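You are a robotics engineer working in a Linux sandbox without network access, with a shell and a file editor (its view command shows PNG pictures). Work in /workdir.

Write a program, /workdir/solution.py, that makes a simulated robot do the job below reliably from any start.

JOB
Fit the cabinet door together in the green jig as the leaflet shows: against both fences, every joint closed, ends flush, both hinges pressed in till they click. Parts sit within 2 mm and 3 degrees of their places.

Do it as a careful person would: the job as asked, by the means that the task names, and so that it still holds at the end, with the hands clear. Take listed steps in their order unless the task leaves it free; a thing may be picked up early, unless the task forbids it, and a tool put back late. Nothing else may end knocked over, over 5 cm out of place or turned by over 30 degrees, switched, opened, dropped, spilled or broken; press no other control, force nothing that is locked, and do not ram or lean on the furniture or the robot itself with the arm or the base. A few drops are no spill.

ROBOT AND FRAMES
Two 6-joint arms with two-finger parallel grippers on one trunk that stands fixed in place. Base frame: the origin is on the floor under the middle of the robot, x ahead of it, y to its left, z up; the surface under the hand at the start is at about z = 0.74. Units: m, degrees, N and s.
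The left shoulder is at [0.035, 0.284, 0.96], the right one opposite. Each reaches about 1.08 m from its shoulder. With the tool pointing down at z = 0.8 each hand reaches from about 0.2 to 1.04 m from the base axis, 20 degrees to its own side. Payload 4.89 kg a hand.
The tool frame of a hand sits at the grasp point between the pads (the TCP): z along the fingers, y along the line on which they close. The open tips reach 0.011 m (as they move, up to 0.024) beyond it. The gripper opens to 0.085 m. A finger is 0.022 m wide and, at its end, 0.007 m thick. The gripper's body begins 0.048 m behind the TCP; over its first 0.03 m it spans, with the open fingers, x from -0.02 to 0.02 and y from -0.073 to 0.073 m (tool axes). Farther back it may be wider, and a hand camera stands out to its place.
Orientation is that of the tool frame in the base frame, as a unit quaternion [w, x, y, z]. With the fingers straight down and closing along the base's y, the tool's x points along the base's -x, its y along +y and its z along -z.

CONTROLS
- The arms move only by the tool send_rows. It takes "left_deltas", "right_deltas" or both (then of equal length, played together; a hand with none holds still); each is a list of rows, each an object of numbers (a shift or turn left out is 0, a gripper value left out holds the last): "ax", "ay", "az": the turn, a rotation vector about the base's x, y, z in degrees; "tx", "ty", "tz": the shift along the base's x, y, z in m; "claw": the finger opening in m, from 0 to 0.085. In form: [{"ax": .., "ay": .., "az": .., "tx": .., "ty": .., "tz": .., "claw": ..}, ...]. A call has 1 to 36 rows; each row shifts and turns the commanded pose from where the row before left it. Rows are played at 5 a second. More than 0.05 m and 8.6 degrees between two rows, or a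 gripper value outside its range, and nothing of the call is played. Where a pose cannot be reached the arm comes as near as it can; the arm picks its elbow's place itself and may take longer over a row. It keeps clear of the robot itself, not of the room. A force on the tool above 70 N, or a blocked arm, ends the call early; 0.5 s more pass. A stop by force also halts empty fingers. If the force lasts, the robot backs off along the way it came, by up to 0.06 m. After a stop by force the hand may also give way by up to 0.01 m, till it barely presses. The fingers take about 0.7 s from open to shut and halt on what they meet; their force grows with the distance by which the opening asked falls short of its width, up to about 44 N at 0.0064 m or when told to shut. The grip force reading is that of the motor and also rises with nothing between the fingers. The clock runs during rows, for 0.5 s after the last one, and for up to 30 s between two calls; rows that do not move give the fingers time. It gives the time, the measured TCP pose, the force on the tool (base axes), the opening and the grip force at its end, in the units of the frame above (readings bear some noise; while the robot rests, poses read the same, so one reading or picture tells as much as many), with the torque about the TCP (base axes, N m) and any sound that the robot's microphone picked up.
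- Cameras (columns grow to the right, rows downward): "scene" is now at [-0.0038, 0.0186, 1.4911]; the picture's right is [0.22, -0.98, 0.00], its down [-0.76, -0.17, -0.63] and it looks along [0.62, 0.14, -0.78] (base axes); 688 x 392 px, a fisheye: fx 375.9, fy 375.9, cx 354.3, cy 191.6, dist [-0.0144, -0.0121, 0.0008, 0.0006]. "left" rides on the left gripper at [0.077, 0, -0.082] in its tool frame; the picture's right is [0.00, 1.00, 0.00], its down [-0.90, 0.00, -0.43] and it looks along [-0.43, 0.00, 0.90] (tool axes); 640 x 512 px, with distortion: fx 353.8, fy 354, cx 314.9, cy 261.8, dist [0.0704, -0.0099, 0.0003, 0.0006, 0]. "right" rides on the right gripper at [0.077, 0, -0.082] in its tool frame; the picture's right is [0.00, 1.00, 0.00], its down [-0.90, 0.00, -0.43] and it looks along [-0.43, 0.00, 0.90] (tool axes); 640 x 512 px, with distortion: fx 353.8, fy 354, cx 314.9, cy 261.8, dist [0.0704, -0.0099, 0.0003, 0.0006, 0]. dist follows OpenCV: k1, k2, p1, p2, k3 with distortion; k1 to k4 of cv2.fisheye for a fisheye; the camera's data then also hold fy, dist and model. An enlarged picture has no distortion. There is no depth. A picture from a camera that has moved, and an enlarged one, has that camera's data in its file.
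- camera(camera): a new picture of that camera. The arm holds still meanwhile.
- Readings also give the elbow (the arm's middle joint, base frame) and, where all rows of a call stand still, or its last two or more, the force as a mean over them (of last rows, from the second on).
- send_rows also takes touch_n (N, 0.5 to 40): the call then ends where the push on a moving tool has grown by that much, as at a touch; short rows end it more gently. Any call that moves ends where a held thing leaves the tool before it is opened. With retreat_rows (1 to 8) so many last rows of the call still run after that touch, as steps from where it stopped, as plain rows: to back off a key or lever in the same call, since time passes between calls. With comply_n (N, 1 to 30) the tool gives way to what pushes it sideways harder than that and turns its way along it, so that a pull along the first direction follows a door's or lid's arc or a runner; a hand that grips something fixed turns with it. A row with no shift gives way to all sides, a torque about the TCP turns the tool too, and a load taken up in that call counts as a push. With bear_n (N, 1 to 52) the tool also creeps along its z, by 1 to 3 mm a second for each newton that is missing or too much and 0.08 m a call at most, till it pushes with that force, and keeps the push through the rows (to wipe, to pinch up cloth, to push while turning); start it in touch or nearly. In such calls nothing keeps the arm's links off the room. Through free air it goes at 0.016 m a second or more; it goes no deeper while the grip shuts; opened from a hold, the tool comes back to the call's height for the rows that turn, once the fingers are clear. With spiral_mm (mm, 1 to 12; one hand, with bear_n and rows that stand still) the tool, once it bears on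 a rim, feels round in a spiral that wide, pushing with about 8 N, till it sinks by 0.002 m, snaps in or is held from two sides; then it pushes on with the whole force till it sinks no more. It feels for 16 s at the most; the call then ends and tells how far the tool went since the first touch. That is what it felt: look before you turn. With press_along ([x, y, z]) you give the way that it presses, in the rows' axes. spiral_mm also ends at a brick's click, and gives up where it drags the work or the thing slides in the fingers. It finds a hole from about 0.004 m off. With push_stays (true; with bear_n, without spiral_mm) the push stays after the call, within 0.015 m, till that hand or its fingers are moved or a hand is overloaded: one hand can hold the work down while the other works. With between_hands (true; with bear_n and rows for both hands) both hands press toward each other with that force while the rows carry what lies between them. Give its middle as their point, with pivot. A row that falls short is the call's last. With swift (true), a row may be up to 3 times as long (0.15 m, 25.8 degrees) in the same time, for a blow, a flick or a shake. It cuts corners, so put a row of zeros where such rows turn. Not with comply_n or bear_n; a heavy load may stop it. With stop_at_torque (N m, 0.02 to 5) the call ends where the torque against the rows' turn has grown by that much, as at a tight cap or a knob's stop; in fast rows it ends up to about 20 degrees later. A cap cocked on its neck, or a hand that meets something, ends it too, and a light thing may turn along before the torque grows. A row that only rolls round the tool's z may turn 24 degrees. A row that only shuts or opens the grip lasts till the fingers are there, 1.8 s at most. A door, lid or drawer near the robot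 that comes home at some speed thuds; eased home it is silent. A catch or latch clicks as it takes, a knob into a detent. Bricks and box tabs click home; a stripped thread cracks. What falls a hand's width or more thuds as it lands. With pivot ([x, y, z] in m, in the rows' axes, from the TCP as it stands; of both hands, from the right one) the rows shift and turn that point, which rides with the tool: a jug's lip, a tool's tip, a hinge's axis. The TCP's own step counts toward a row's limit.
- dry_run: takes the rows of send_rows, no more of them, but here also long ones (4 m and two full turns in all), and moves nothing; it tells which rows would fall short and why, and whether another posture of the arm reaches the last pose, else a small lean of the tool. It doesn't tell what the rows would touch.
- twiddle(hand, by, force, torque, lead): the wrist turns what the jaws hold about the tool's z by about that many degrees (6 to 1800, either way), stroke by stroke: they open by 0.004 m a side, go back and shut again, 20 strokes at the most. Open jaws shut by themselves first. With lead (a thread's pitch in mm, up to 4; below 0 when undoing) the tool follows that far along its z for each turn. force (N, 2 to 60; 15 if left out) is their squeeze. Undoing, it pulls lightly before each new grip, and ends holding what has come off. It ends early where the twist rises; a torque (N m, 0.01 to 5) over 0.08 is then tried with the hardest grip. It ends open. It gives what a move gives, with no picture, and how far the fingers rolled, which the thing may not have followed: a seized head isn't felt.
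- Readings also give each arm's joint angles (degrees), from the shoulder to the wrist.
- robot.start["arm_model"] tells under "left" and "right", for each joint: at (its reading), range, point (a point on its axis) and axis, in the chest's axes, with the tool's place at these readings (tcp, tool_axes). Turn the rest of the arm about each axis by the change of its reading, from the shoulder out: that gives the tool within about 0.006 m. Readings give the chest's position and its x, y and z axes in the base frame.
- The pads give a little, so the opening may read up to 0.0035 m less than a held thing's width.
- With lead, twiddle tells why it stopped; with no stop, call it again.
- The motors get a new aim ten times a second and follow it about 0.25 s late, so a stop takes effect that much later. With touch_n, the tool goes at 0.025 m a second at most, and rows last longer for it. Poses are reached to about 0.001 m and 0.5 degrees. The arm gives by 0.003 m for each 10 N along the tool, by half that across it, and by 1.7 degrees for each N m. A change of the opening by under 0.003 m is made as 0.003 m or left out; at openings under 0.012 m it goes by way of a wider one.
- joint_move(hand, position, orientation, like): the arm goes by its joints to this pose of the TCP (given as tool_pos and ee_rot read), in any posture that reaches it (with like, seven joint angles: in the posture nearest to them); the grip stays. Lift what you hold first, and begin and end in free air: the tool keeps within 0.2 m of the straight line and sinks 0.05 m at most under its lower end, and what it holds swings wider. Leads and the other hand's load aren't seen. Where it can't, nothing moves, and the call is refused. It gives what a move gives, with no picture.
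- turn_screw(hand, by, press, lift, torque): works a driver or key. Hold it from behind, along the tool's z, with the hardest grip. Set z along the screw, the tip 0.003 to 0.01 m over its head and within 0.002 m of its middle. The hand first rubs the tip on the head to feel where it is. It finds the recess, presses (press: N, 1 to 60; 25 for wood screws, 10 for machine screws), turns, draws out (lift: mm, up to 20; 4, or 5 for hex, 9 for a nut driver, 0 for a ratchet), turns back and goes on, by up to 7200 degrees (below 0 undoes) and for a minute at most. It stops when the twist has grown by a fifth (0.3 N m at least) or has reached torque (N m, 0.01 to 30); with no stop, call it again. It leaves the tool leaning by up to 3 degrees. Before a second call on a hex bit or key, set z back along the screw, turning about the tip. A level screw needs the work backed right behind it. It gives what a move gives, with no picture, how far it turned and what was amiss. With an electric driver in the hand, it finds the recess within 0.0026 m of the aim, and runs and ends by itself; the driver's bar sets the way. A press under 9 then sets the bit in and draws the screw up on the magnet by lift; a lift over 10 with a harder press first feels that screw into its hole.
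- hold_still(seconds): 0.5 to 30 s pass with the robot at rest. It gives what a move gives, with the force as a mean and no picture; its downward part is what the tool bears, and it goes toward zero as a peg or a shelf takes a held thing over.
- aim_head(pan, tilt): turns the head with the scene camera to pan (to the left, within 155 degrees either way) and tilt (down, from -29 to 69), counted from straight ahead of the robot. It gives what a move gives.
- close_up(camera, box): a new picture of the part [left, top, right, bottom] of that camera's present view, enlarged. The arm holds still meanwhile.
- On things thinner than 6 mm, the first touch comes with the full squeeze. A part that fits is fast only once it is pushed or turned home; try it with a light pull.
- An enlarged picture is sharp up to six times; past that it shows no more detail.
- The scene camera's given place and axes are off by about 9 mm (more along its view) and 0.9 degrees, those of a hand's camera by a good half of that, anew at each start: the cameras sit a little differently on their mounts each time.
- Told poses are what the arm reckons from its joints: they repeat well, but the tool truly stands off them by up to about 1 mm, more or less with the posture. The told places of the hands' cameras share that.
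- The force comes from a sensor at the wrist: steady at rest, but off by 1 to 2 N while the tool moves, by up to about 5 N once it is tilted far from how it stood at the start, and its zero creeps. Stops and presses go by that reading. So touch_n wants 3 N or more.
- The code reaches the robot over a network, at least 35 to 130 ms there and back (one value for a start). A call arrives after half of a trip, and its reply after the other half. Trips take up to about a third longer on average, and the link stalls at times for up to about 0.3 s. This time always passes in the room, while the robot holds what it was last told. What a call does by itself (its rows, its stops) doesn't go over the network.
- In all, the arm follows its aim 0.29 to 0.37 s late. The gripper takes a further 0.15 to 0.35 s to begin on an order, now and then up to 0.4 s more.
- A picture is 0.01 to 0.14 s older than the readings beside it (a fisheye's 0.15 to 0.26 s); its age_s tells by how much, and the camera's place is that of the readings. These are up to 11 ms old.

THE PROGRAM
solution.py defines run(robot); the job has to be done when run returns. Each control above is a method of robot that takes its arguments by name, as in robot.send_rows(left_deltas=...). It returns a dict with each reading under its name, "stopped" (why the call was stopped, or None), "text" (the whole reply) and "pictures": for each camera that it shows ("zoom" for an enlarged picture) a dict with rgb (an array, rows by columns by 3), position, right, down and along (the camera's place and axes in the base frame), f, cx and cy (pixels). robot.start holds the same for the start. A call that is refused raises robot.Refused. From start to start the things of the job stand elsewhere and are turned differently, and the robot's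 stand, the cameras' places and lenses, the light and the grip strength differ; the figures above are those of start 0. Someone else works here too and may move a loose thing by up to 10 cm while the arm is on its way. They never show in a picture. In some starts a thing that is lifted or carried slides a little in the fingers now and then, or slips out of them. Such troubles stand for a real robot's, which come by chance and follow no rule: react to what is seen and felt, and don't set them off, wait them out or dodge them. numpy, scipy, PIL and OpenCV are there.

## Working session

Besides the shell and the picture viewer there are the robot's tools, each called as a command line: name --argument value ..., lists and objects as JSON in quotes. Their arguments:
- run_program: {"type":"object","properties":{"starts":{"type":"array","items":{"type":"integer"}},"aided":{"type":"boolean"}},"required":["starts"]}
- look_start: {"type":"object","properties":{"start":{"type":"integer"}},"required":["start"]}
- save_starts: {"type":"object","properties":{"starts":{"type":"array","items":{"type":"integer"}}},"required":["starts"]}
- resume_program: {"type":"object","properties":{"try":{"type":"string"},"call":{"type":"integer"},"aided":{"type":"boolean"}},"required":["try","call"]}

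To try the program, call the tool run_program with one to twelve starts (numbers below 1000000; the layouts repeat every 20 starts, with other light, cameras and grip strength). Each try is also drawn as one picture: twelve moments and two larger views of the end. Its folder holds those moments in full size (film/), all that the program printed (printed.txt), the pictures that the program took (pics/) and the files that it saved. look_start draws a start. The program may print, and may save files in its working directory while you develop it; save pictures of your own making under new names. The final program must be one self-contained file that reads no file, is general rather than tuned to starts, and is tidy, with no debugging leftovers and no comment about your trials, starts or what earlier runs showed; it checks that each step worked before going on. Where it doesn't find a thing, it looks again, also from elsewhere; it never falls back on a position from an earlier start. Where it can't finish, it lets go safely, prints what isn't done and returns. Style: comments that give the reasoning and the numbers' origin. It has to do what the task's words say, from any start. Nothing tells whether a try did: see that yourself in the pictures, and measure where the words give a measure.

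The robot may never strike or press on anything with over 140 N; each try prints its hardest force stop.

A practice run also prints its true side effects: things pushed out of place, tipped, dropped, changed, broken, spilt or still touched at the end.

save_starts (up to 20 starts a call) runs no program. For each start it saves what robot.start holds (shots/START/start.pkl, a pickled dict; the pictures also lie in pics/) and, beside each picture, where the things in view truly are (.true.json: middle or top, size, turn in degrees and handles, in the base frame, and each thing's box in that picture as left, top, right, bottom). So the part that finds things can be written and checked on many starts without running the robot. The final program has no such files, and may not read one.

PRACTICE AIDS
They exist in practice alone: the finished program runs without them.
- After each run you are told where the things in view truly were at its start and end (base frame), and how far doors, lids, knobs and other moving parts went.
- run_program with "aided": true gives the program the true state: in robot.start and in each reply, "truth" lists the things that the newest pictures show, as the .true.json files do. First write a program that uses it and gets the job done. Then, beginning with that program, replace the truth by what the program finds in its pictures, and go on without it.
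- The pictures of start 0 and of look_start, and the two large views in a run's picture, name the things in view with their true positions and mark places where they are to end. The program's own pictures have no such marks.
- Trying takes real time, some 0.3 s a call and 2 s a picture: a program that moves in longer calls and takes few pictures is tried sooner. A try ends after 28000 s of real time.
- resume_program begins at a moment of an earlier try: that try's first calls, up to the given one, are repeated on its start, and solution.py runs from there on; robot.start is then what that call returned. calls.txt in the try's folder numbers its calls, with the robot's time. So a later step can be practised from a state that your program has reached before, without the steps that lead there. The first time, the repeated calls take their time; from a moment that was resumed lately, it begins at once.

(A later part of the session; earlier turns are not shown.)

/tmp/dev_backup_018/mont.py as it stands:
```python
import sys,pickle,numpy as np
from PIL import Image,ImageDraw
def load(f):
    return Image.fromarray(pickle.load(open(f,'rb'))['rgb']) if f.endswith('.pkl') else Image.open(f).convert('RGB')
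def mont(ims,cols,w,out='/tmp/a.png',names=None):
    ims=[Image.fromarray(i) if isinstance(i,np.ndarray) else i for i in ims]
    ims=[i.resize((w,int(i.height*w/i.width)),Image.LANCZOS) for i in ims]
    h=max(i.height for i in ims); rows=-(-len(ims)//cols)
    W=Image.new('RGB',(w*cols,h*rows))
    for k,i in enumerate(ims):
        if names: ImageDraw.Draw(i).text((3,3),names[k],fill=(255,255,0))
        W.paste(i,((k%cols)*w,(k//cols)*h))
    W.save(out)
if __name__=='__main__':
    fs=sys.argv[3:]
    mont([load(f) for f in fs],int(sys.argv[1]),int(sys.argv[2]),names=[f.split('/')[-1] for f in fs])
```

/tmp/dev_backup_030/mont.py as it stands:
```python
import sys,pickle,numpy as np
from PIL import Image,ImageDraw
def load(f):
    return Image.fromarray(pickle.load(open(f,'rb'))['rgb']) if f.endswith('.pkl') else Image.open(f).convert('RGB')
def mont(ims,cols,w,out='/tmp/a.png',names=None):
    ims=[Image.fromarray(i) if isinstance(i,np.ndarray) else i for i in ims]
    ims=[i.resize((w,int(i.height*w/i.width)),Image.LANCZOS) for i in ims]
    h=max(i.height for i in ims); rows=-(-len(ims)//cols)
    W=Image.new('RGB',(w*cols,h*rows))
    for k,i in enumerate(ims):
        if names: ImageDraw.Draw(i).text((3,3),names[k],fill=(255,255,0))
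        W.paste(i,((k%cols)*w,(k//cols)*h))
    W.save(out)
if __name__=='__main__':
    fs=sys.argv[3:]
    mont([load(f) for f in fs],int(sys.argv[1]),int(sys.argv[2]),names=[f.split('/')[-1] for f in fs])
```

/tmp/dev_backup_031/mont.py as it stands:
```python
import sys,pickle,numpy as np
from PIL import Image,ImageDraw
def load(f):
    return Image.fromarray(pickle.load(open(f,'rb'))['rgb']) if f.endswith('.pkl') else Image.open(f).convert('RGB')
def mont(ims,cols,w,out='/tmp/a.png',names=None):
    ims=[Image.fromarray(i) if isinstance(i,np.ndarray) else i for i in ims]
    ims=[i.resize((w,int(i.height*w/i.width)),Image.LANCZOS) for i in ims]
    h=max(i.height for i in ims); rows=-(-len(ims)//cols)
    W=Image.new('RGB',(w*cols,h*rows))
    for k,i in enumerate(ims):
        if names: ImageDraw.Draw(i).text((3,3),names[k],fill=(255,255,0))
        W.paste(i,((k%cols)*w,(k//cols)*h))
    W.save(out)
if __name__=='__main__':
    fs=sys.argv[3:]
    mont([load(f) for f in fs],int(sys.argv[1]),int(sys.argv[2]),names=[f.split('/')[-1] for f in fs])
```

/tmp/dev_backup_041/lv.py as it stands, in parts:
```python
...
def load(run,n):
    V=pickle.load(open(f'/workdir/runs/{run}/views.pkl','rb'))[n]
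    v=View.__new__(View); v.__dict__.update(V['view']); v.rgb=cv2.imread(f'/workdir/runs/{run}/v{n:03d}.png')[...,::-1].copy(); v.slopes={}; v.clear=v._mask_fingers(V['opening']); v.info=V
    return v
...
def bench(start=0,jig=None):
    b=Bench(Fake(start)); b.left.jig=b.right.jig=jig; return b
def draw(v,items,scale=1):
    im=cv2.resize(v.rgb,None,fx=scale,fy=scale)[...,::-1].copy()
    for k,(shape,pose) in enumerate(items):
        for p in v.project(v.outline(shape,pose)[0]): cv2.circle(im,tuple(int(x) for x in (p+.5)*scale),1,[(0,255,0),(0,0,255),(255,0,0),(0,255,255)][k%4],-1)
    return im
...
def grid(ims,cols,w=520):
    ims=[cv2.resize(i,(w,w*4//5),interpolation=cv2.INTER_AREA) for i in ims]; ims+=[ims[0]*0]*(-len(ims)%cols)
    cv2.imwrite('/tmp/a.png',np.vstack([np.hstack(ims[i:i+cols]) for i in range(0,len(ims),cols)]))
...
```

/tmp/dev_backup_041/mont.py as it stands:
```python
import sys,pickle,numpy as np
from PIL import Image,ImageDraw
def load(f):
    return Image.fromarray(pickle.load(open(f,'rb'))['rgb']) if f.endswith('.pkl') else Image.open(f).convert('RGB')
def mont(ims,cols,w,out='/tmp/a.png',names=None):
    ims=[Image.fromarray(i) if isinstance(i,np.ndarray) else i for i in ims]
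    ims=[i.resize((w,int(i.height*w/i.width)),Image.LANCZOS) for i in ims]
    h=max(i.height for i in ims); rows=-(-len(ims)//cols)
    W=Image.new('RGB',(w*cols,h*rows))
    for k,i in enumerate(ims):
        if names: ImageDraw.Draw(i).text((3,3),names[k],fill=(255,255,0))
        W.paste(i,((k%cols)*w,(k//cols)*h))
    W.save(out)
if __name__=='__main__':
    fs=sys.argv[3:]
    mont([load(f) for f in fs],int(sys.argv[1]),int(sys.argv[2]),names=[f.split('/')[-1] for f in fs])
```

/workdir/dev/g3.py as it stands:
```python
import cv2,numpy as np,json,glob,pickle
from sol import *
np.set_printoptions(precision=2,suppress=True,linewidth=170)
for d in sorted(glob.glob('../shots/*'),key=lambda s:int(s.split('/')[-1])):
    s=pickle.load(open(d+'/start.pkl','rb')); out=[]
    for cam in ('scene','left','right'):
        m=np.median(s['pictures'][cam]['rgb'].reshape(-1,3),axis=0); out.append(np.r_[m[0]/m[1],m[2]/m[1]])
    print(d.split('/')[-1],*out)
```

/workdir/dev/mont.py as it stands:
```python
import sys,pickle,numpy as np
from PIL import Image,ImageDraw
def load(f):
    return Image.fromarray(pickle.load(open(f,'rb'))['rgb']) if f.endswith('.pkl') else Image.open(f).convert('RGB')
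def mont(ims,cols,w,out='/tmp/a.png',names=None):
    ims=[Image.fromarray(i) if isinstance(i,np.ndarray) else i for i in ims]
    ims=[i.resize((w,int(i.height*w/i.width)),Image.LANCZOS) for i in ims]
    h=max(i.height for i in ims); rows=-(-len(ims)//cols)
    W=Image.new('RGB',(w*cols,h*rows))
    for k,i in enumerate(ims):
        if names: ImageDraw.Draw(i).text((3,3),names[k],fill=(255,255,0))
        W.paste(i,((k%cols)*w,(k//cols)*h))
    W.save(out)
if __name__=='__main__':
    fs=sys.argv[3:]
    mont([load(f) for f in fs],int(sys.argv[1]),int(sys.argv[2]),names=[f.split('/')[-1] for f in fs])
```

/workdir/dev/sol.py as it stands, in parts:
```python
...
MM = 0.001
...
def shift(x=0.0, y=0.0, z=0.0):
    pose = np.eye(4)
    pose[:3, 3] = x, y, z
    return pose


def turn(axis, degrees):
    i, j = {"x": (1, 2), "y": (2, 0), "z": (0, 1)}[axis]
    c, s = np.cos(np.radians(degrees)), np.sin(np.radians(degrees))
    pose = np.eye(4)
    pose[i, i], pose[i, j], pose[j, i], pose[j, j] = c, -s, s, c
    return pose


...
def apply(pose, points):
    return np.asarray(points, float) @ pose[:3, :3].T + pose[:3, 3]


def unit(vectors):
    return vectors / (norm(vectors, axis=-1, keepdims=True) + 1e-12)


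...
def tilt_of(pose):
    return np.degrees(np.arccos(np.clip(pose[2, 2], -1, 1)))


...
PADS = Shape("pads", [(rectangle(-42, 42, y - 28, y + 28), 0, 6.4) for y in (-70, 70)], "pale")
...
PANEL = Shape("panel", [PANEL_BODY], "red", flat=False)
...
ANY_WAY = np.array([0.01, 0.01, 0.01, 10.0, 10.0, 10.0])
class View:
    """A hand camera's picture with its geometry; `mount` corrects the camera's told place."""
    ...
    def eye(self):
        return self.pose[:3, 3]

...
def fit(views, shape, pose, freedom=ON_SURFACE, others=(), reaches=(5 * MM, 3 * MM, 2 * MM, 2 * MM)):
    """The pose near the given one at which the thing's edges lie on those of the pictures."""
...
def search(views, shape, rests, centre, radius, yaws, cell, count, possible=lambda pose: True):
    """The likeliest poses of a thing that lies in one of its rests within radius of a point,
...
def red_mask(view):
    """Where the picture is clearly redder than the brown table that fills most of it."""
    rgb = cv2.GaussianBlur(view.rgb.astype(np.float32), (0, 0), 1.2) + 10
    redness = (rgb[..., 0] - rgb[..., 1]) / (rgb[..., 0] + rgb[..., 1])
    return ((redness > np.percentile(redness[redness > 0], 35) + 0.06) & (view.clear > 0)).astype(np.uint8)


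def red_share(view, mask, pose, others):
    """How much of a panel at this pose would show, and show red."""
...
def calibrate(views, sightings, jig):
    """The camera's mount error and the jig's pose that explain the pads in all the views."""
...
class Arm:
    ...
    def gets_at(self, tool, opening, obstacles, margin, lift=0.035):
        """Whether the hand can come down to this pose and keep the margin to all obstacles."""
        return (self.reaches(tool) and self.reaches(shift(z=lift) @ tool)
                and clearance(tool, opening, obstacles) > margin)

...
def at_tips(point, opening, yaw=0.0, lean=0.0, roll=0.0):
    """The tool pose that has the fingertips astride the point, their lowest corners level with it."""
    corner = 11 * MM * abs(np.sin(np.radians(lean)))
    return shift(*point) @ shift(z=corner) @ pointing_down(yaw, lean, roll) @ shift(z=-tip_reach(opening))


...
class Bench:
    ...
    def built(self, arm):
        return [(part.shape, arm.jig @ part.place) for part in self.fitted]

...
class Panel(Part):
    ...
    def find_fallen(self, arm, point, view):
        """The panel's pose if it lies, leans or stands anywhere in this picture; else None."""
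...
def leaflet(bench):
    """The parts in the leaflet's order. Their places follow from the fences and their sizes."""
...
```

```bash
cd /workdir/dev; python3 g3.py; cat > g4.py <<'E'
from lv import *
import json,glob
J={0:(.775,.05),1:(.725,.1),2:(.775,.15),19:(.775,.15),3:(.625,0),4:(.625,.15),6:(.725,0),8:(.825,.1),9:(.825,.1),10:(.725,.15),13:(.775,-.05),15:(.675,.05),18:(.675,-.05)}
for L in range(20):
    P={}
    for f in glob.glob(f'../shots/{L}/pics/*.true.json')+glob.glob(f'../shots/{1000+L}/pics/*.true.json'):
        T=json.load(open(f)); T=T if isinstance(T,list) else T.get('things',T)
        for t in T:
            if t['name']=='door panel': P[tuple(t['centre'])]=t
    b=bench(L,shift(*J.get(L,(.725,.05)),.752)); arm=b.right; out=[]
    for c,t in sorted(P.items()):
        pose=shift(*c)@turn('z',t['yaw'])@turn('x',90)@shift(z=-.003)
        edge=pose@shift(z=.003)@turn('x',-90)@shift(z=.053)
        def ok(d,roll):
            return any(arm.gets_at(shift(*d*unit((arm.base-c)[:2]))@edge@turn('x',s*roll)@turn('z',yaw)@at_tips([a,0,-.022],.006,0,lean),.03,[],0) for s in(-1,1) for yaw in (0,180) for a in (0,-.02,.02) for lean in range(-50,51,10))
        out.append((c,t['yaw'],next(d for d in range(0,200,5) if ok(d*MM,0)),next(r for r in range(40) if ok(0,r))))
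    print(L,out)
E
python3 g4.py
```

```text
0 [1.09 0.81] [1.15 0.76] [1.09 0.82]
1 [1.14 0.77] [1.25 0.75] [1.29 0.74]
2 [1.16 0.77] [1.26 0.72] [1.24 0.78]
3 [1.11 0.8 ] [1.1  0.79] [1.17 0.79]
4 [1.13 0.83] [0.97 0.88] [1.1  0.86]
5 [1.03 0.88] [1.11 0.85] [1.06 0.91]
6 [1.12 0.8 ] [1.19 0.8 ] [1.16 0.81]
7 [1.13 0.76] [1.08 0.79] [1.12 0.81]
8 [1.09 0.87] [1.24 0.77] [1.36 0.63]
9 [1.08 0.78] [1.2  0.72] [1.18 0.8 ]
10 [1.14 0.74] [0.94 0.71] [1.46 0.61]
11 [1.1  0.88] [1.15 0.84] [1.18 0.86]
12 [1.08 0.81] [1.06 0.84] [1.23 0.78]
13 [1.12 0.77] [1.2  0.76] [1.19 0.82]
14 [1.18 0.75] [1.09 0.79] [1.12 0.81]
15 [1.09 0.77] [1.14 0.77] [1.15 0.81]
16 [1.09 0.84] [1.03 0.8 ] [1.18 0.82]
17 [1.09 0.87] [1.06 0.84] [1.15 0.85]
18 [1.05 0.79] [1.11 0.79] [1.17 0.83]
19 [1.11 0.79] [1.03 0.74] [1.42 0.66]
1000 [1.14 0.78] [1.22 0.75] [1.23 0.84]
1001 [1.11 0.81] [1.   0.84] [1.18 0.83]
1002 [1.13 0.77] [1.25 0.74] [1.27 0.69]
1003 [1.12 0.81] [1.05 0.78] [1.04 0.84]
1004 [1.11 0.81] [1.1  0.79] [1.03 0.86]
1005 [1.03 0.84] [0.89 0.86] [1.1 0.9]
1006 [1.08 0.87] [0.98 0.85] [1.16 0.85]
1007 [1.09 0.82] [1.16 0.79] [1.2 0.8]
1008 [1.09 0.81] [1.19 0.78] [1.3  0.66]
1009 [1.12 0.78] [1.18 0.77] [1.28 0.78]
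1010 [1.11 0.76] [0.92 0.81] [1.33 0.63]
1011 [1.07 0.85] [0.92 0.82] [1.15 0.82]
1012 [1.12 0.75] [1.19 0.76] [1.16 0.82]
1013 [1.14 0.73] [1.25 0.73] [1.22 0.67]
1014 [1.1  0.82] [1.04 0.79] [1.19 0.8 ]
1015 [1.04 0.85] [0.83 0.83] [1.12 0.85]
1016 [1.08 0.87] [1.   0.86] [1.11 0.88]
1017 [1.14 0.81] [1.16 0.79] [1.14 0.86]
1018 [1.17 0.72] [1.12 0.74] [1.27 0.78]
1019 [1.13 0.77] [1.17 0.76] [1.23 0.79]
0 [((0.825, -0.28, 0.801), 0.0, 0, 0), ((0.895, -0.28, 0.801), 0.0, 0, 0)]
1 [((0.809, -0.261, 0.801), 0.0, 0, 0), ((0.866, -0.221, 0.801), 0.0, 0, 0)]
2 [((0.818, -0.207, 0.801), 0.0, 0, 0), ((0.877, -0.169, 0.801), 0.0, 0, 0)]
3 [((0.738, -0.306, 0.801), -90.0, 0, 0), ((0.801, -0.336, 0.801), -90.0, 0, 0)]
4 [((0.674, -0.139, 0.801), 0.0, 0, 0), ((0.744, -0.146, 0.801), 0.0, 0, 0)]
5 [((0.763, -0.223, 0.801), -90.0, 0, 0), ((0.822, -0.26, 0.801), -90.0, 0, 0)]
6 [((0.878, -0.332, 0.801), -90.0, 0, 0), ((0.945, -0.31, 0.801), -90.0, 0, 0)]
7 [((0.796, -0.279, 0.801), 0.0, 0, 0), ((0.861, -0.255, 0.801), 0.0, 0, 0)]
8 [((0.919, -0.233, 0.801), -90.0, 0, 0), ((0.975, -0.191, 0.801), -90.0, 10, 2)]
9 [((0.939, -0.245, 0.801), 0.0, 0, 0), ((1.009, -0.239, 0.801), 0.0, 0, 0)]
10 [((0.769, -0.124, 0.801), 90.0, 0, 0), ((0.839, -0.118, 0.801), 90.0, 0, 0)]
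11 [((0.722, -0.304, 0.801), 0.0, 0, 0), ((0.788, -0.282, 0.801), 0.0, 0, 0)]
12 [((0.783, -0.23, 0.801), 0.0, 0, 0), ((0.852, -0.244, 0.801), 0.0, 0, 0)]
13 [((0.847, -0.369, 0.801), -90.0, 0, 0), ((0.911, -0.397, 0.801), -90.0, 0, 0)]
14 [((0.827, -0.24, 0.801), 0.0, 0, 0), ((0.894, -0.219, 0.801), 0.0, 0, 0)]
15 [((0.728, -0.276, 0.801), 0.0, 0, 0), ((0.796, -0.26, 0.801), 0.0, 0, 0)]
16 [((0.768, -0.228, 0.801), 0.0, 0, 0), ((0.833, -0.254, 0.801), 0.0, 0, 0)]
17 [((0.761, -0.282, 0.801), 0.0, 0, 0), ((0.824, -0.252, 0.801), 0.0, 0, 0)]
18 [((0.822, -0.343, 0.801), 0.0, 0, 0), ((0.892, -0.35, 0.801), 0.0, 0, 0)]
19 [((0.878, -0.134, 0.801), 0.0, 0, 0), ((0.945, -0.154, 0.801), 0.0, 0, 0)]
```

```bash
cd /workdir/dev; sed -i "s/turn('z',t\['yaw'\])@turn('x',90)/turn('z',90+np.degrees(np.arctan2(*np.subtract(*sorted(P))[1::-1])))@turn('x',90)/" g4.py; python3 g4.py | grep -v ", 0, 0), .*, 0, 0)"; python3 - <<'E'
import glob,cv2,numpy as np
np.set_printoptions(precision=2,suppress=True)
seen={}
for d in sorted(glob.glob('../runs/*')):
    s=int(d.split('start')[1])
    f=d+'/pics/000_scene.png'
    if s>=20 and s not in seen and cv2.imread(f) is not None:
        seen[s]=1; o=[]
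        for c in ('scene','left','right'):
            m=np.median(cv2.imread(f.replace('scene',c)).reshape(-1,3),axis=0); o.append(np.r_[m[2]/m[1],m[0]/m[1],m[1]])
        print(s,*o)
E
P=../runs/043_start40/pics; python3 mont.py 2 640 $P/000_left.png $P/000_right.png ../start0/pics/000_left.png ../start0/pics/000_right.png
```

```text
9 [((0.939, -0.245, 0.801), 0.0, 0, 0), ((1.009, -0.239, 0.801), 0.0, 60, 15)]
21 [ 1.02  0.87 99.  ] [ 1.01  0.84 88.  ] [ 1.16  0.82 92.  ]
25 [ 1.12  0.76 99.  ] [ 1.14  0.77 83.  ] [  1.13   0.78 105.  ]
27 [ 1.12  0.84 74.  ] [ 1.05  0.84 74.  ] [ 1.21  0.86 84.  ]
28 [ 1.22  0.73 97.  ] [ 1.16  0.75 91.  ] [ 1.47  0.63 81.  ]
30 [  1.13   0.8  119.  ] [ 1.21  0.81 73.  ] [ 1.41  0.67 61.  ]
35 [ 1.07  0.85 74.  ] [ 1.12  0.8  60.  ] [ 1.06  0.83 77.  ]
24 [ 1.1   0.77 92.  ] [ 0.93  0.83 58.  ] [ 1.1   0.85 80.  ]
26 [ 1.16  0.79 86.  ] [ 1.14  0.77 84.  ] [ 1.16  0.78 82.  ]
31 [  1.09   0.77 117.  ] [ 1.02  0.82 82.  ] [ 1.17  0.81 88.  ]
32 [ 1.14  0.78 81.  ] [ 1.23  0.77 70.  ] [ 1.1   0.85 73.  ]
34 [ 1.14  0.74 87.  ] [ 0.91  0.76 94.  ] [ 1.33  0.68 81.  ]
37 [ 1.09  0.86 69.  ] [ 1.    0.84 69.  ] [ 1.09  0.86 79.  ]
38 [  1.18   0.75 106.  ] [ 1.06  0.78 98.  ] [ 1.2  0.8 88. ]
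144 [ 1.04  0.86 85.  ] [ 0.99  0.8  87.  ] [ 1.2  0.8 76. ]
247 [ 1.13  0.82 77.  ] [ 1.04  0.82 77.  ] [ 1.2   0.82 76.  ]
358 [ 1.07  0.89 88.  ] [ 0.79  0.87 84.  ] [ 1.12  0.9  81.  ]
40 [ 0.8   0.96 97.  ] [ 1.25  0.71 73.  ] [ 1.18  0.76 76.  ]
42 [  1.11   0.83 104.  ] [  0.96   0.87 113.  ] [ 1.33  0.71 84.  ]
43 [ 1.16  0.74 96.  ] [ 1.1   0.79 77.  ] [ 1.25  0.79 77.  ]
49 [ 1.13  0.78 77.  ] [ 1.15  0.81 62.  ] [ 1.34  0.66 74.  ]
53 [ 1.1   0.92 78.  ] [ 1.15  0.81 75.  ] [ 1.09  0.85 79.  ]
56 [ 1.12  0.8  69.  ] [ 1.17  0.79 75.  ] [ 1.16  0.84 74.  ]
59 [  1.14   0.76 136.  ] [ 1.21  0.73 90.  ] [ 1.2   0.77 99.  ]
```

View /tmp/a.png

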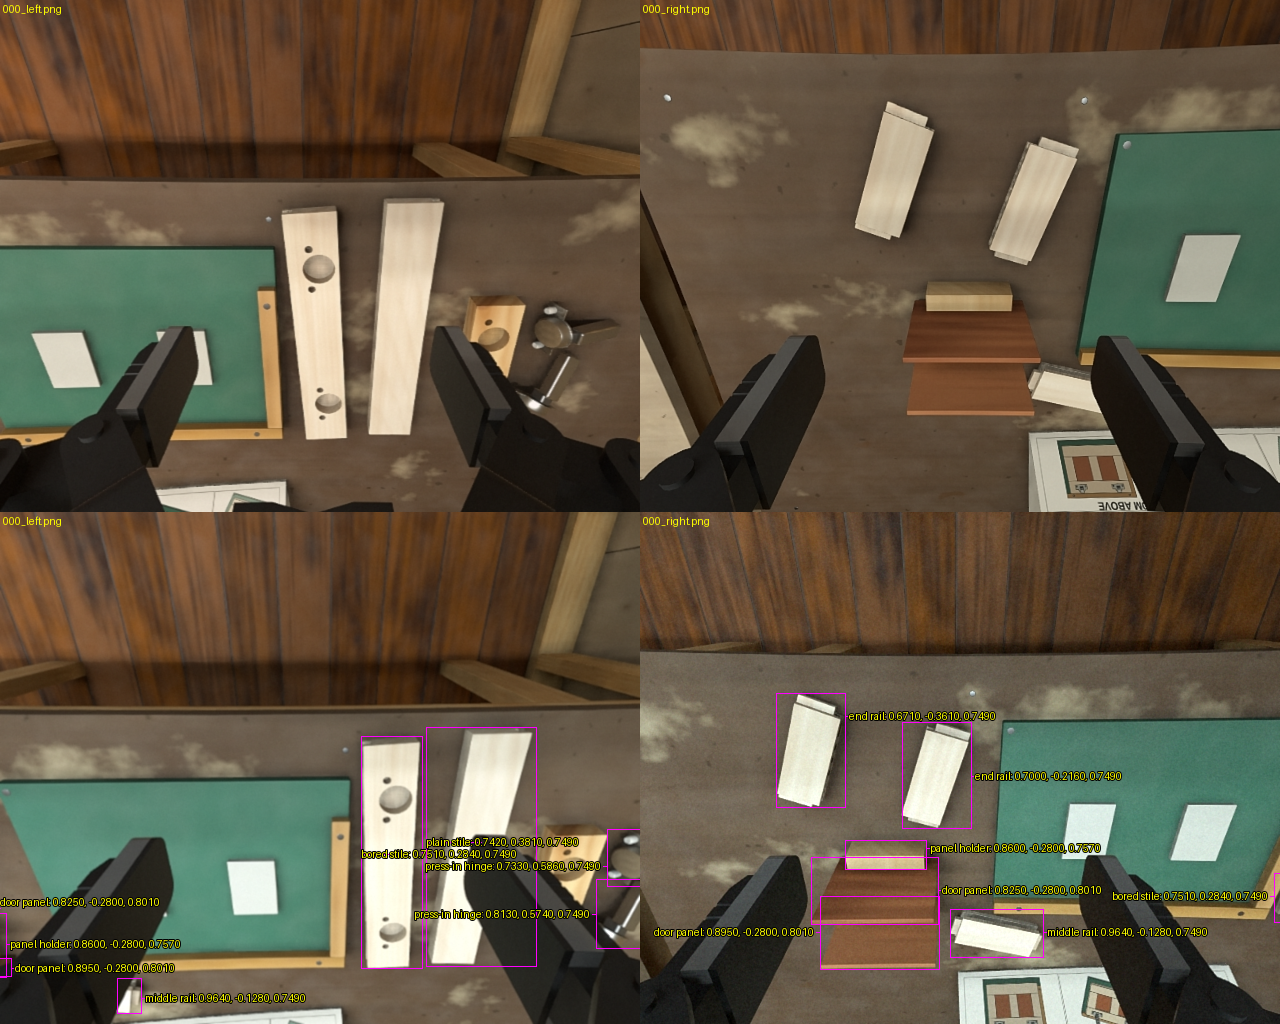

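save_starts --starts '[1020,1040,1060,1080,1100,1120,1140,1160,1180,1200,1220,1240,1260,1280,1300,1320,1340,1360,1380,1400]'

```text
shots/1020: start.pkl, pics/000_scene.true.json, pics/000_right.true.json, pics/000_left.true.json
shots/1040: start.pkl, pics/000_scene.true.json, pics/000_right.true.json, pics/000_left.true.json
shots/1060: start.pkl, pics/000_scene.true.json, pics/000_right.true.json, pics/000_left.true.json
shots/1080: start.pkl, pics/000_scene.true.json, pics/000_right.true.json, pics/000_left.true.json
shots/1100: start.pkl, pics/000_scene.true.json, pics/000_right.true.json, pics/000_left.true.json
shots/1120: start.pkl, pics/000_scene.true.json, pics/000_right.true.json, pics/000_left.true.json
shots/1140: start.pkl, pics/000_scene.true.json, pics/000_right.true.json, pics/000_left.true.json
shots/1160: start.pkl, pics/000_scene.true.json, pics/000_right.true.json, pics/000_left.true.json
shots/1180: start.pkl, pics/000_scene.true.json, pics/000_right.true.json, pics/000_left.true.json
shots/1200: start.pkl, pics/000_scene.true.json, pics/000_right.true.json, pics/000_left.true.json
shots/1220: start.pkl, pics/000_scene.true.json, pics/000_right.true.json, pics/000_left.true.json
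shots/1240: start.pkl, pics/000_scene.true.json, pics/000_right.true.json, pics/000_left.true.json
shots/1260: start.pkl, pics/000_scene.true.json, pics/000_right.true.json, pics/000_left.true.json
shots/1280: start.pkl, pics/000_scene.true.json, pics/000_right.true.json, pics/000_left.true.json
shots/1300: start.pkl, pics/000_scene.true.json, pics/000_right.true.json, pics/000_left.true.json
shots/1320: start.pkl, pics/000_scene.true.json, pics/000_right.true.json, pics/000_left.true.json
shots/1340: start.pkl, pics/000_scene.true.json, pics/000_right.true.json, pics/000_left.true.json
shots/1360: start.pkl, pics/000_scene.true.json, pics/000_right.true.json, pics/000_left.true.json
shots/1380: start.pkl, pics/000_scene.true.json, pics/000_right.true.json, pics/000_left.true.json
shots/1400: start.pkl, pics/000_scene.true.json, pics/000_right.true.json, pics/000_left.true.json
```

save_starts --starts '[1029,1049,1069,1089,1109,1129,1149,1169,1189,1209,1229,1249,1269,1289,1309,1329,1349,1369,1389,1409]'

```text
shots/1029: start.pkl, pics/000_scene.true.json, pics/000_right.true.json, pics/000_left.true.json
shots/1049: start.pkl, pics/000_scene.true.json, pics/000_right.true.json, pics/000_left.true.json
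shots/1069: start.pkl, pics/000_scene.true.json, pics/000_right.true.json, pics/000_left.true.json
shots/1089: start.pkl, pics/000_scene.true.json, pics/000_right.true.json, pics/000_left.true.json
shots/1109: start.pkl, pics/000_scene.true.json, pics/000_right.true.json, pics/000_left.true.json
shots/1129: start.pkl, pics/000_scene.true.json, pics/000_right.true.json, pics/000_left.true.json
shots/1149: start.pkl, pics/000_scene.true.json, pics/000_right.true.json, pics/000_left.true.json
shots/1169: start.pkl, pics/000_scene.true.json, pics/000_right.true.json, pics/000_left.true.json
shots/1189: start.pkl, pics/000_scene.true.json, pics/000_right.true.json, pics/000_left.true.json
shots/1209: start.pkl, pics/000_scene.true.json, pics/000_right.true.json, pics/000_left.true.json
shots/1229: start.pkl, pics/000_scene.true.json, pics/000_right.true.json, pics/000_left.true.json
shots/1249: start.pkl, pics/000_scene.true.json, pics/000_right.true.json, pics/000_left.true.json
shots/1269: start.pkl, pics/000_scene.true.json, pics/000_right.true.json, pics/000_left.true.json
shots/1289: start.pkl, pics/000_scene.true.json, pics/000_right.true.json, pics/000_left.true.json
shots/1309: start.pkl, pics/000_scene.true.json, pics/000_right.true.json, pics/000_left.true.json
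shots/1329: start.pkl, pics/000_scene.true.json, pics/000_right.true.json, pics/000_left.true.json
shots/1349: start.pkl, pics/000_scene.true.json, pics/000_right.true.json, pics/000_left.true.json
shots/1369: start.pkl, pics/000_scene.true.json, pics/000_right.true.json, pics/000_left.true.json
shots/1389: start.pkl, pics/000_scene.true.json, pics/000_right.true.json, pics/000_left.true.json
shots/1409: start.pkl, pics/000_scene.true.json, pics/000_right.true.json, pics/000_left.true.json
```

save_starts --starts '[1023,1043,1063,1083,1103,1123,1143,1163,1183,1203,1223,1243,1263,1283,1303,1323,1343,1363,1383,1403]'

```text
shots/1023: start.pkl, pics/000_scene.true.json, pics/000_right.true.json, pics/000_left.true.json
shots/1043: start.pkl, pics/000_scene.true.json, pics/000_right.true.json, pics/000_left.true.json
shots/1063: start.pkl, pics/000_scene.true.json, pics/000_right.true.json, pics/000_left.true.json
shots/1083: start.pkl, pics/000_scene.true.json, pics/000_right.true.json, pics/000_left.true.json
shots/1103: start.pkl, pics/000_scene.true.json, pics/000_right.true.json, pics/000_left.true.json
shots/1123: start.pkl, pics/000_scene.true.json, pics/000_right.true.json, pics/000_left.true.json
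shots/1143: start.pkl, pics/000_scene.true.json, pics/000_right.true.json, pics/000_left.true.json
shots/1163: start.pkl, pics/000_scene.true.json, pics/000_right.true.json, pics/000_left.true.json
shots/1183: start.pkl, pics/000_scene.true.json, pics/000_right.true.json, pics/000_left.true.json
shots/1203: start.pkl, pics/000_scene.true.json, pics/000_right.true.json, pics/000_left.true.json
shots/1223: start.pkl, pics/000_scene.true.json, pics/000_right.true.json, pics/000_left.true.json
shots/1243: start.pkl, pics/000_scene.true.json, pics/000_right.true.json, pics/000_left.true.json
shots/1263: start.pkl, pics/000_scene.true.json, pics/000_right.true.json, pics/000_left.true.json
shots/1283: start.pkl, pics/000_scene.true.json, pics/000_right.true.json, pics/000_left.true.json
shots/1303: start.pkl, pics/000_scene.true.json, pics/000_right.true.json, pics/000_left.true.json
shots/1323: start.pkl, pics/000_scene.true.json, pics/000_right.true.json, pics/000_left.true.json
shots/1343: start.pkl, pics/000_scene.true.json, pics/000_right.true.json, pics/000_left.true.json
shots/1363: start.pkl, pics/000_scene.true.json, pics/000_right.true.json, pics/000_left.true.json
shots/1383: start.pkl, pics/000_scene.true.json, pics/000_right.true.json, pics/000_left.true.json
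shots/1403: start.pkl, pics/000_scene.true.json, pics/000_right.true.json, pics/000_left.true.json
```

save_starts --starts '[1027,1047,1067,1087,1107,1127,1147,1167,1187,1207,1227,1247,1267,1287,1307,1327,1347,1367,1387,1407]'

```text
shots/1027: start.pkl, pics/000_scene.true.json, pics/000_right.true.json, pics/000_left.true.json
shots/1047: start.pkl, pics/000_scene.true.json, pics/000_right.true.json, pics/000_left.true.json
shots/1067: start.pkl, pics/000_scene.true.json, pics/000_right.true.json, pics/000_left.true.json
shots/1087: start.pkl, pics/000_scene.true.json, pics/000_right.true.json, pics/000_left.true.json
shots/1107: start.pkl, pics/000_scene.true.json, pics/000_right.true.json, pics/000_left.true.json
shots/1127: start.pkl, pics/000_scene.true.json, pics/000_right.true.json, pics/000_left.true.json
shots/1147: start.pkl, pics/000_scene.true.json, pics/000_right.true.json, pics/000_left.true.json
shots/1167: start.pkl, pics/000_scene.true.json, pics/000_right.true.json, pics/000_left.true.json
shots/1187: start.pkl, pics/000_scene.true.json, pics/000_right.true.json, pics/000_left.true.json
shots/1207: start.pkl, pics/000_scene.true.json, pics/000_right.true.json, pics/000_left.true.json
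shots/1227: start.pkl, pics/000_scene.true.json, pics/000_right.true.json, pics/000_left.true.json
shots/1247: start.pkl, pics/000_scene.true.json, pics/000_right.true.json, pics/000_left.true.json
shots/1267: start.pkl, pics/000_scene.true.json, pics/000_right.true.json, pics/000_left.true.json
shots/1287: start.pkl, pics/000_scene.true.json, pics/000_right.true.json, pics/000_left.true.json
shots/1307: start.pkl, pics/000_scene.true.json, pics/000_right.true.json, pics/000_left.true.json
shots/1327: start.pkl, pics/000_scene.true.json, pics/000_right.true.json, pics/000_left.true.json
shots/1347: start.pkl, pics/000_scene.true.json, pics/000_right.true.json, pics/000_left.true.json
shots/1367: start.pkl, pics/000_scene.true.json, pics/000_right.true.json, pics/000_left.true.json
shots/1387: start.pkl, pics/000_scene.true.json, pics/000_right.true.json, pics/000_left.true.json
shots/1407: start.pkl, pics/000_scene.true.json, pics/000_right.true.json, pics/000_left.true.json
```

```bash
cd /workdir/dev; python3 - <<'E'
import glob,cv2,numpy as np
S=sorted((int(d.split('/')[-1]) for d in glob.glob('../shots/*')),key=lambda s:(s<1020,s%20,s)); S=[s for s in S if s>=1000]
ims=[]
for s in S:
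    t=[cv2.resize(cv2.imread(f'../shots/{s}/pics/000_{c}.png'),(84,64),interpolation=cv2.INTER_AREA) for c in ('scene','left','right')]
    t=np.hstack(t); cv2.putText(t,str(s),(1,11),0,.4,(0,255,255),1); ims.append(t)
ims+=[ims[0]*0]*(-len(ims)%6)
cv2.imwrite('/tmp/a.png',np.vstack([np.hstack(ims[i:i+6]) for i in range(0,len(ims),6)]))
E
```

```text
(no output)
```

View /tmp/a.png

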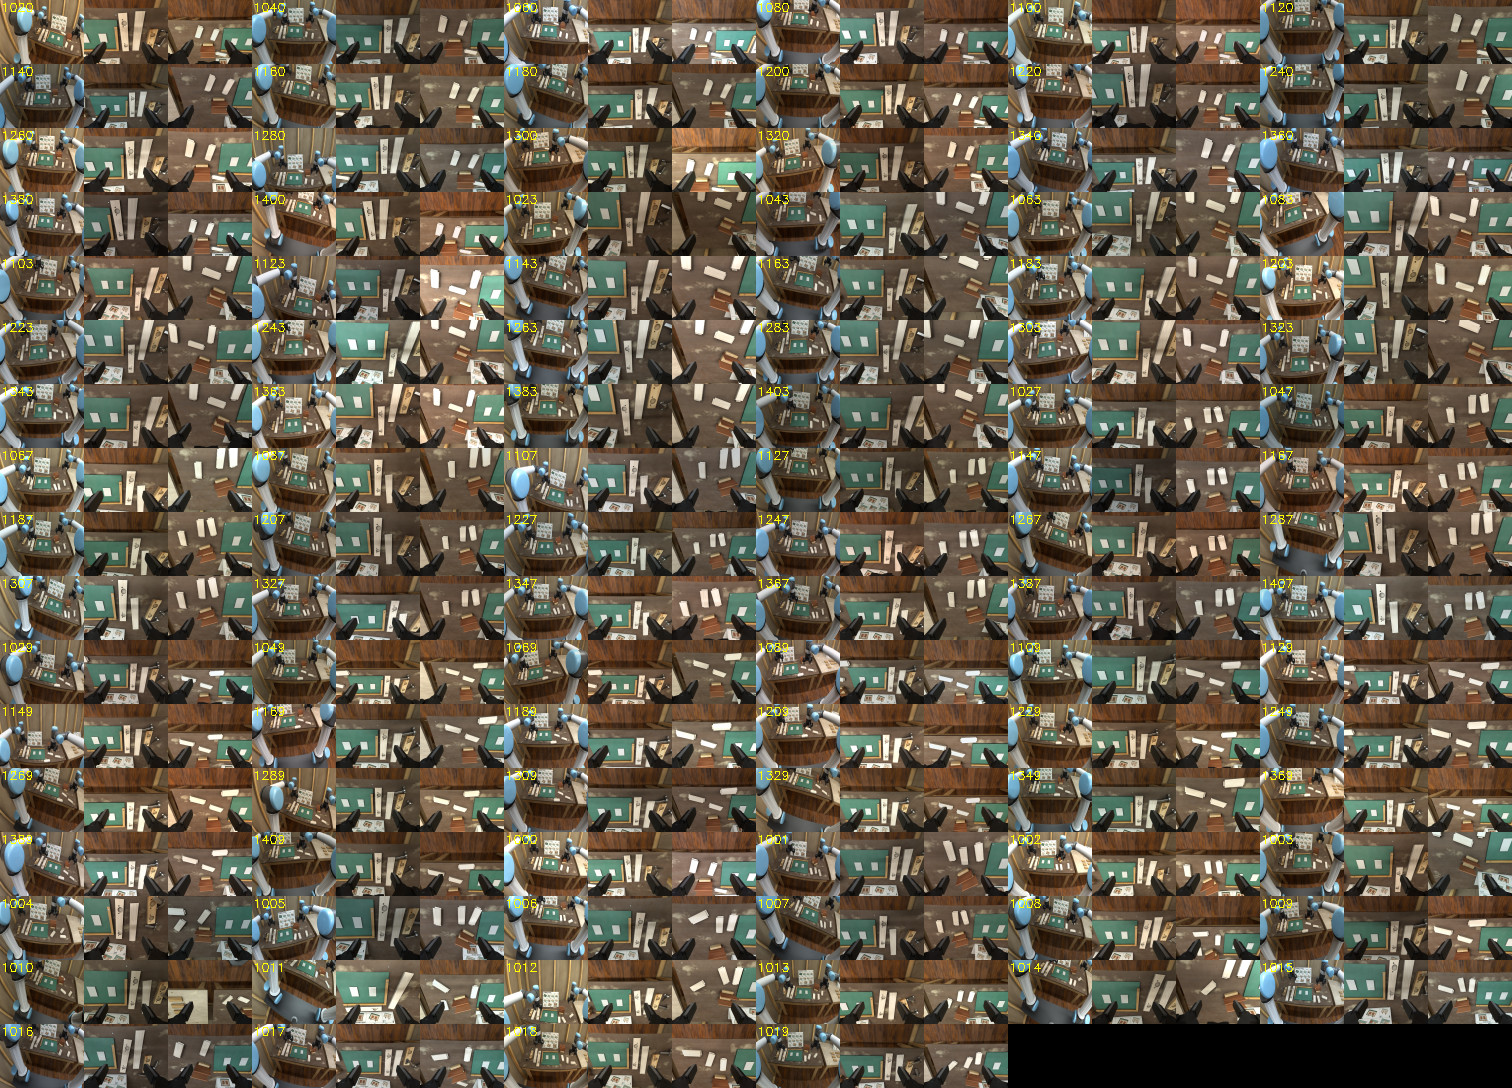

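```bash
cd /workdir/dev; python3 mont.py 3 480 ../shots/1300/pics/000_right.png ../shots/1123/pics/000_right.png ../shots/1243/pics/000_left.png ../shots/1363/pics/000_right.png ../shots/1147/pics/000_left.png ../shots/1380/pics/000_left.png
```

```text
(no output)
```

View /tmp/a.png

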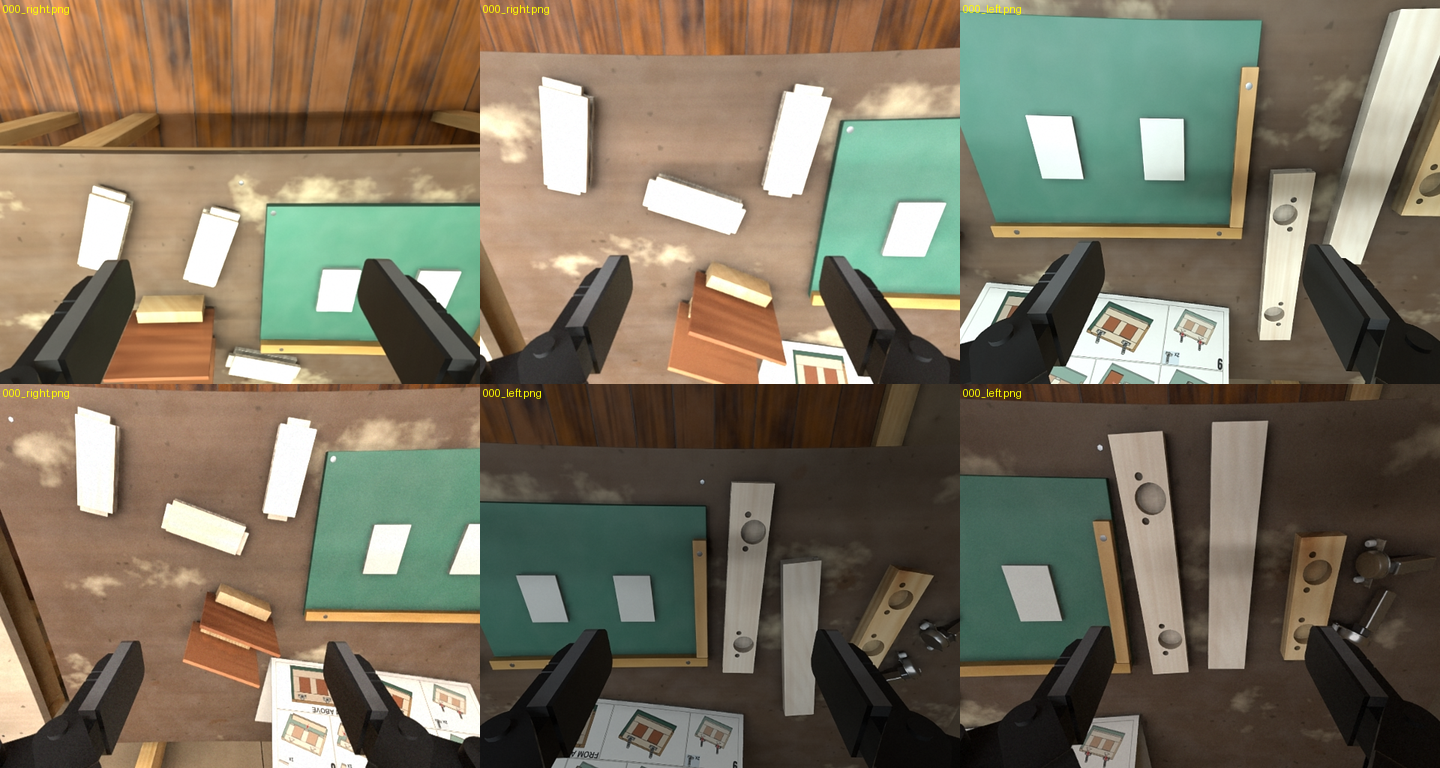

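```bash
cd /workdir/dev; cat > off.py <<'E'
from lv import *
import json,glob,os
def pic(f):
    d=json.load(open(f[:-4]+'.json')); d['rgb']=cv2.imread(f)[...,::-1].copy(); return d
CAM=shift(.077,0,-.082); CAM[:3,:3]=Rotation.from_matrix(np.array([[0,1,0],[-.903,0,-.43],[-.43,0,.903]]).T).as_matrix()
def oview(f,mount=np.eye(4),opening=.085):
    p=pic(f); told=shift(*p['position']); told[:3,:3]=np.array([p['right'],p['down'],p['along']]).T
    return View(p,mount,told@inv(CAM),opening)
def ocal(run,hand,jig):
    fs=sorted(glob.glob(f'../runs/{run}/pics/*_{hand}.png'))[1:9]; V=[oview(f) for f in fs]; S=[]
    for view in V:
        pose = search([view], PADS, [shift(z=jig[2, 3])], jig[:3, 3], 0.07, np.arange(-3, 4, 3), 3 * MM, 1)[0]
        S.append(fit([view], PADS, fit([view], PADS, pose, ANY_WAY, reaches=(8 * MM, 6 * MM)), ANY_WAY))
    return calibrate(V,S,jig)[:2],V
E
cat > t14.py <<'E'
from off import *
run='043_start49'; (mount,jig),_=ocal(run,'left',shift(.825,.1,.752))
b=bench(9,jig); parts=leaflet(b); b.fitted=parts[:4]; arm=b.left
V=[oview(f'../runs/{run}/pics/{n}_left.png',mount) for n in (334,336,339)]
b.stereo=lambda *a: V[1:]
b.loose[PANEL]=[]
pose=parts[4].find_fallen(arm,apply(jig,[-.08,0,0]),V[0]); print(pose,tilt_of(pose))
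ims=[draw(v,[(PANEL,pose)]) for v in V]+[cv2.cvtColor(red_mask(v)*255,8) for v in V]
print([red_share(v,red_mask(v),pose,b.built(arm)) for v in V]); grid(ims,3,440)
E
python3 t14.py; grep -h "  rack" ../runs/0[34]*/log.txt | awk '{print $4,$5,$6,$7}' | sort | awk 'NR<8||NR%12==0'; grep -h "  fallen [0-9]" ../runs/0*/log.txt | awk '{print $4}' | sort | tr '\n' ' '
```

```text
  fallen rough 0.6 [0.81 0.14 0.78]
  fallen 0.46
[[ 0.24 -0.9   0.35  0.82]
 [-0.89 -0.07  0.45  0.16]
 [-0.38 -0.42 -0.82  0.77]
 [ 0.    0.    0.    1.  ]] 145.31918363237372
[np.float64(0.43846153846153846), np.float64(0.3769230769230769), np.float64(0.49230769230769234)]
0.51 [0.58 0.18 0.11
0.51 [0.58 0.49] 
0.51 [0.58 0.49] 
0.52 [0.57 0.48 0.06]
0.53 [0.58 0.49] 
0.56 [0.59 0.11 0.09]
0.57 [0.6 0.1 0.04]
0.58 [0.61 0.11 0.04]
0.63 [0.61 0.55 0.15]
0.63 [0.66 0.63 0.13
0.64 [0.64 0.57 0.13]
0.66 [0.61 0.57 0.11
0.17 0.26 0.27 0.27 0.27 0.27 0.27 0.27 0.28 0.28 0.28 0.28 0.39 0.4 0.4 0.4 0.44 0.44 0.44 0.45 0.45 0.46 0.46 0.5 0.5 0.53 0.54 0.58 0.58 0.58 0.6 0.61 0.61 0.61 0.61 0.62 0.62 0.63 0.64 0.64 0.64 0.65 0.69 0.71 0.72 0.72 0.72 0.73 0.74 0.74 0.74 0.75 0.75 0.75 0.76 0.76 0.78 0.78 0.79 0.79 0.8 0.81 0.81 0.81 0.84 0.84 0.85 0.87 0.9 0.9 0.92 0.92 0.92 0.93 0.93 0.94 0.94 0.94 0.94 0.94 0.94 0.95 0.95 
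```

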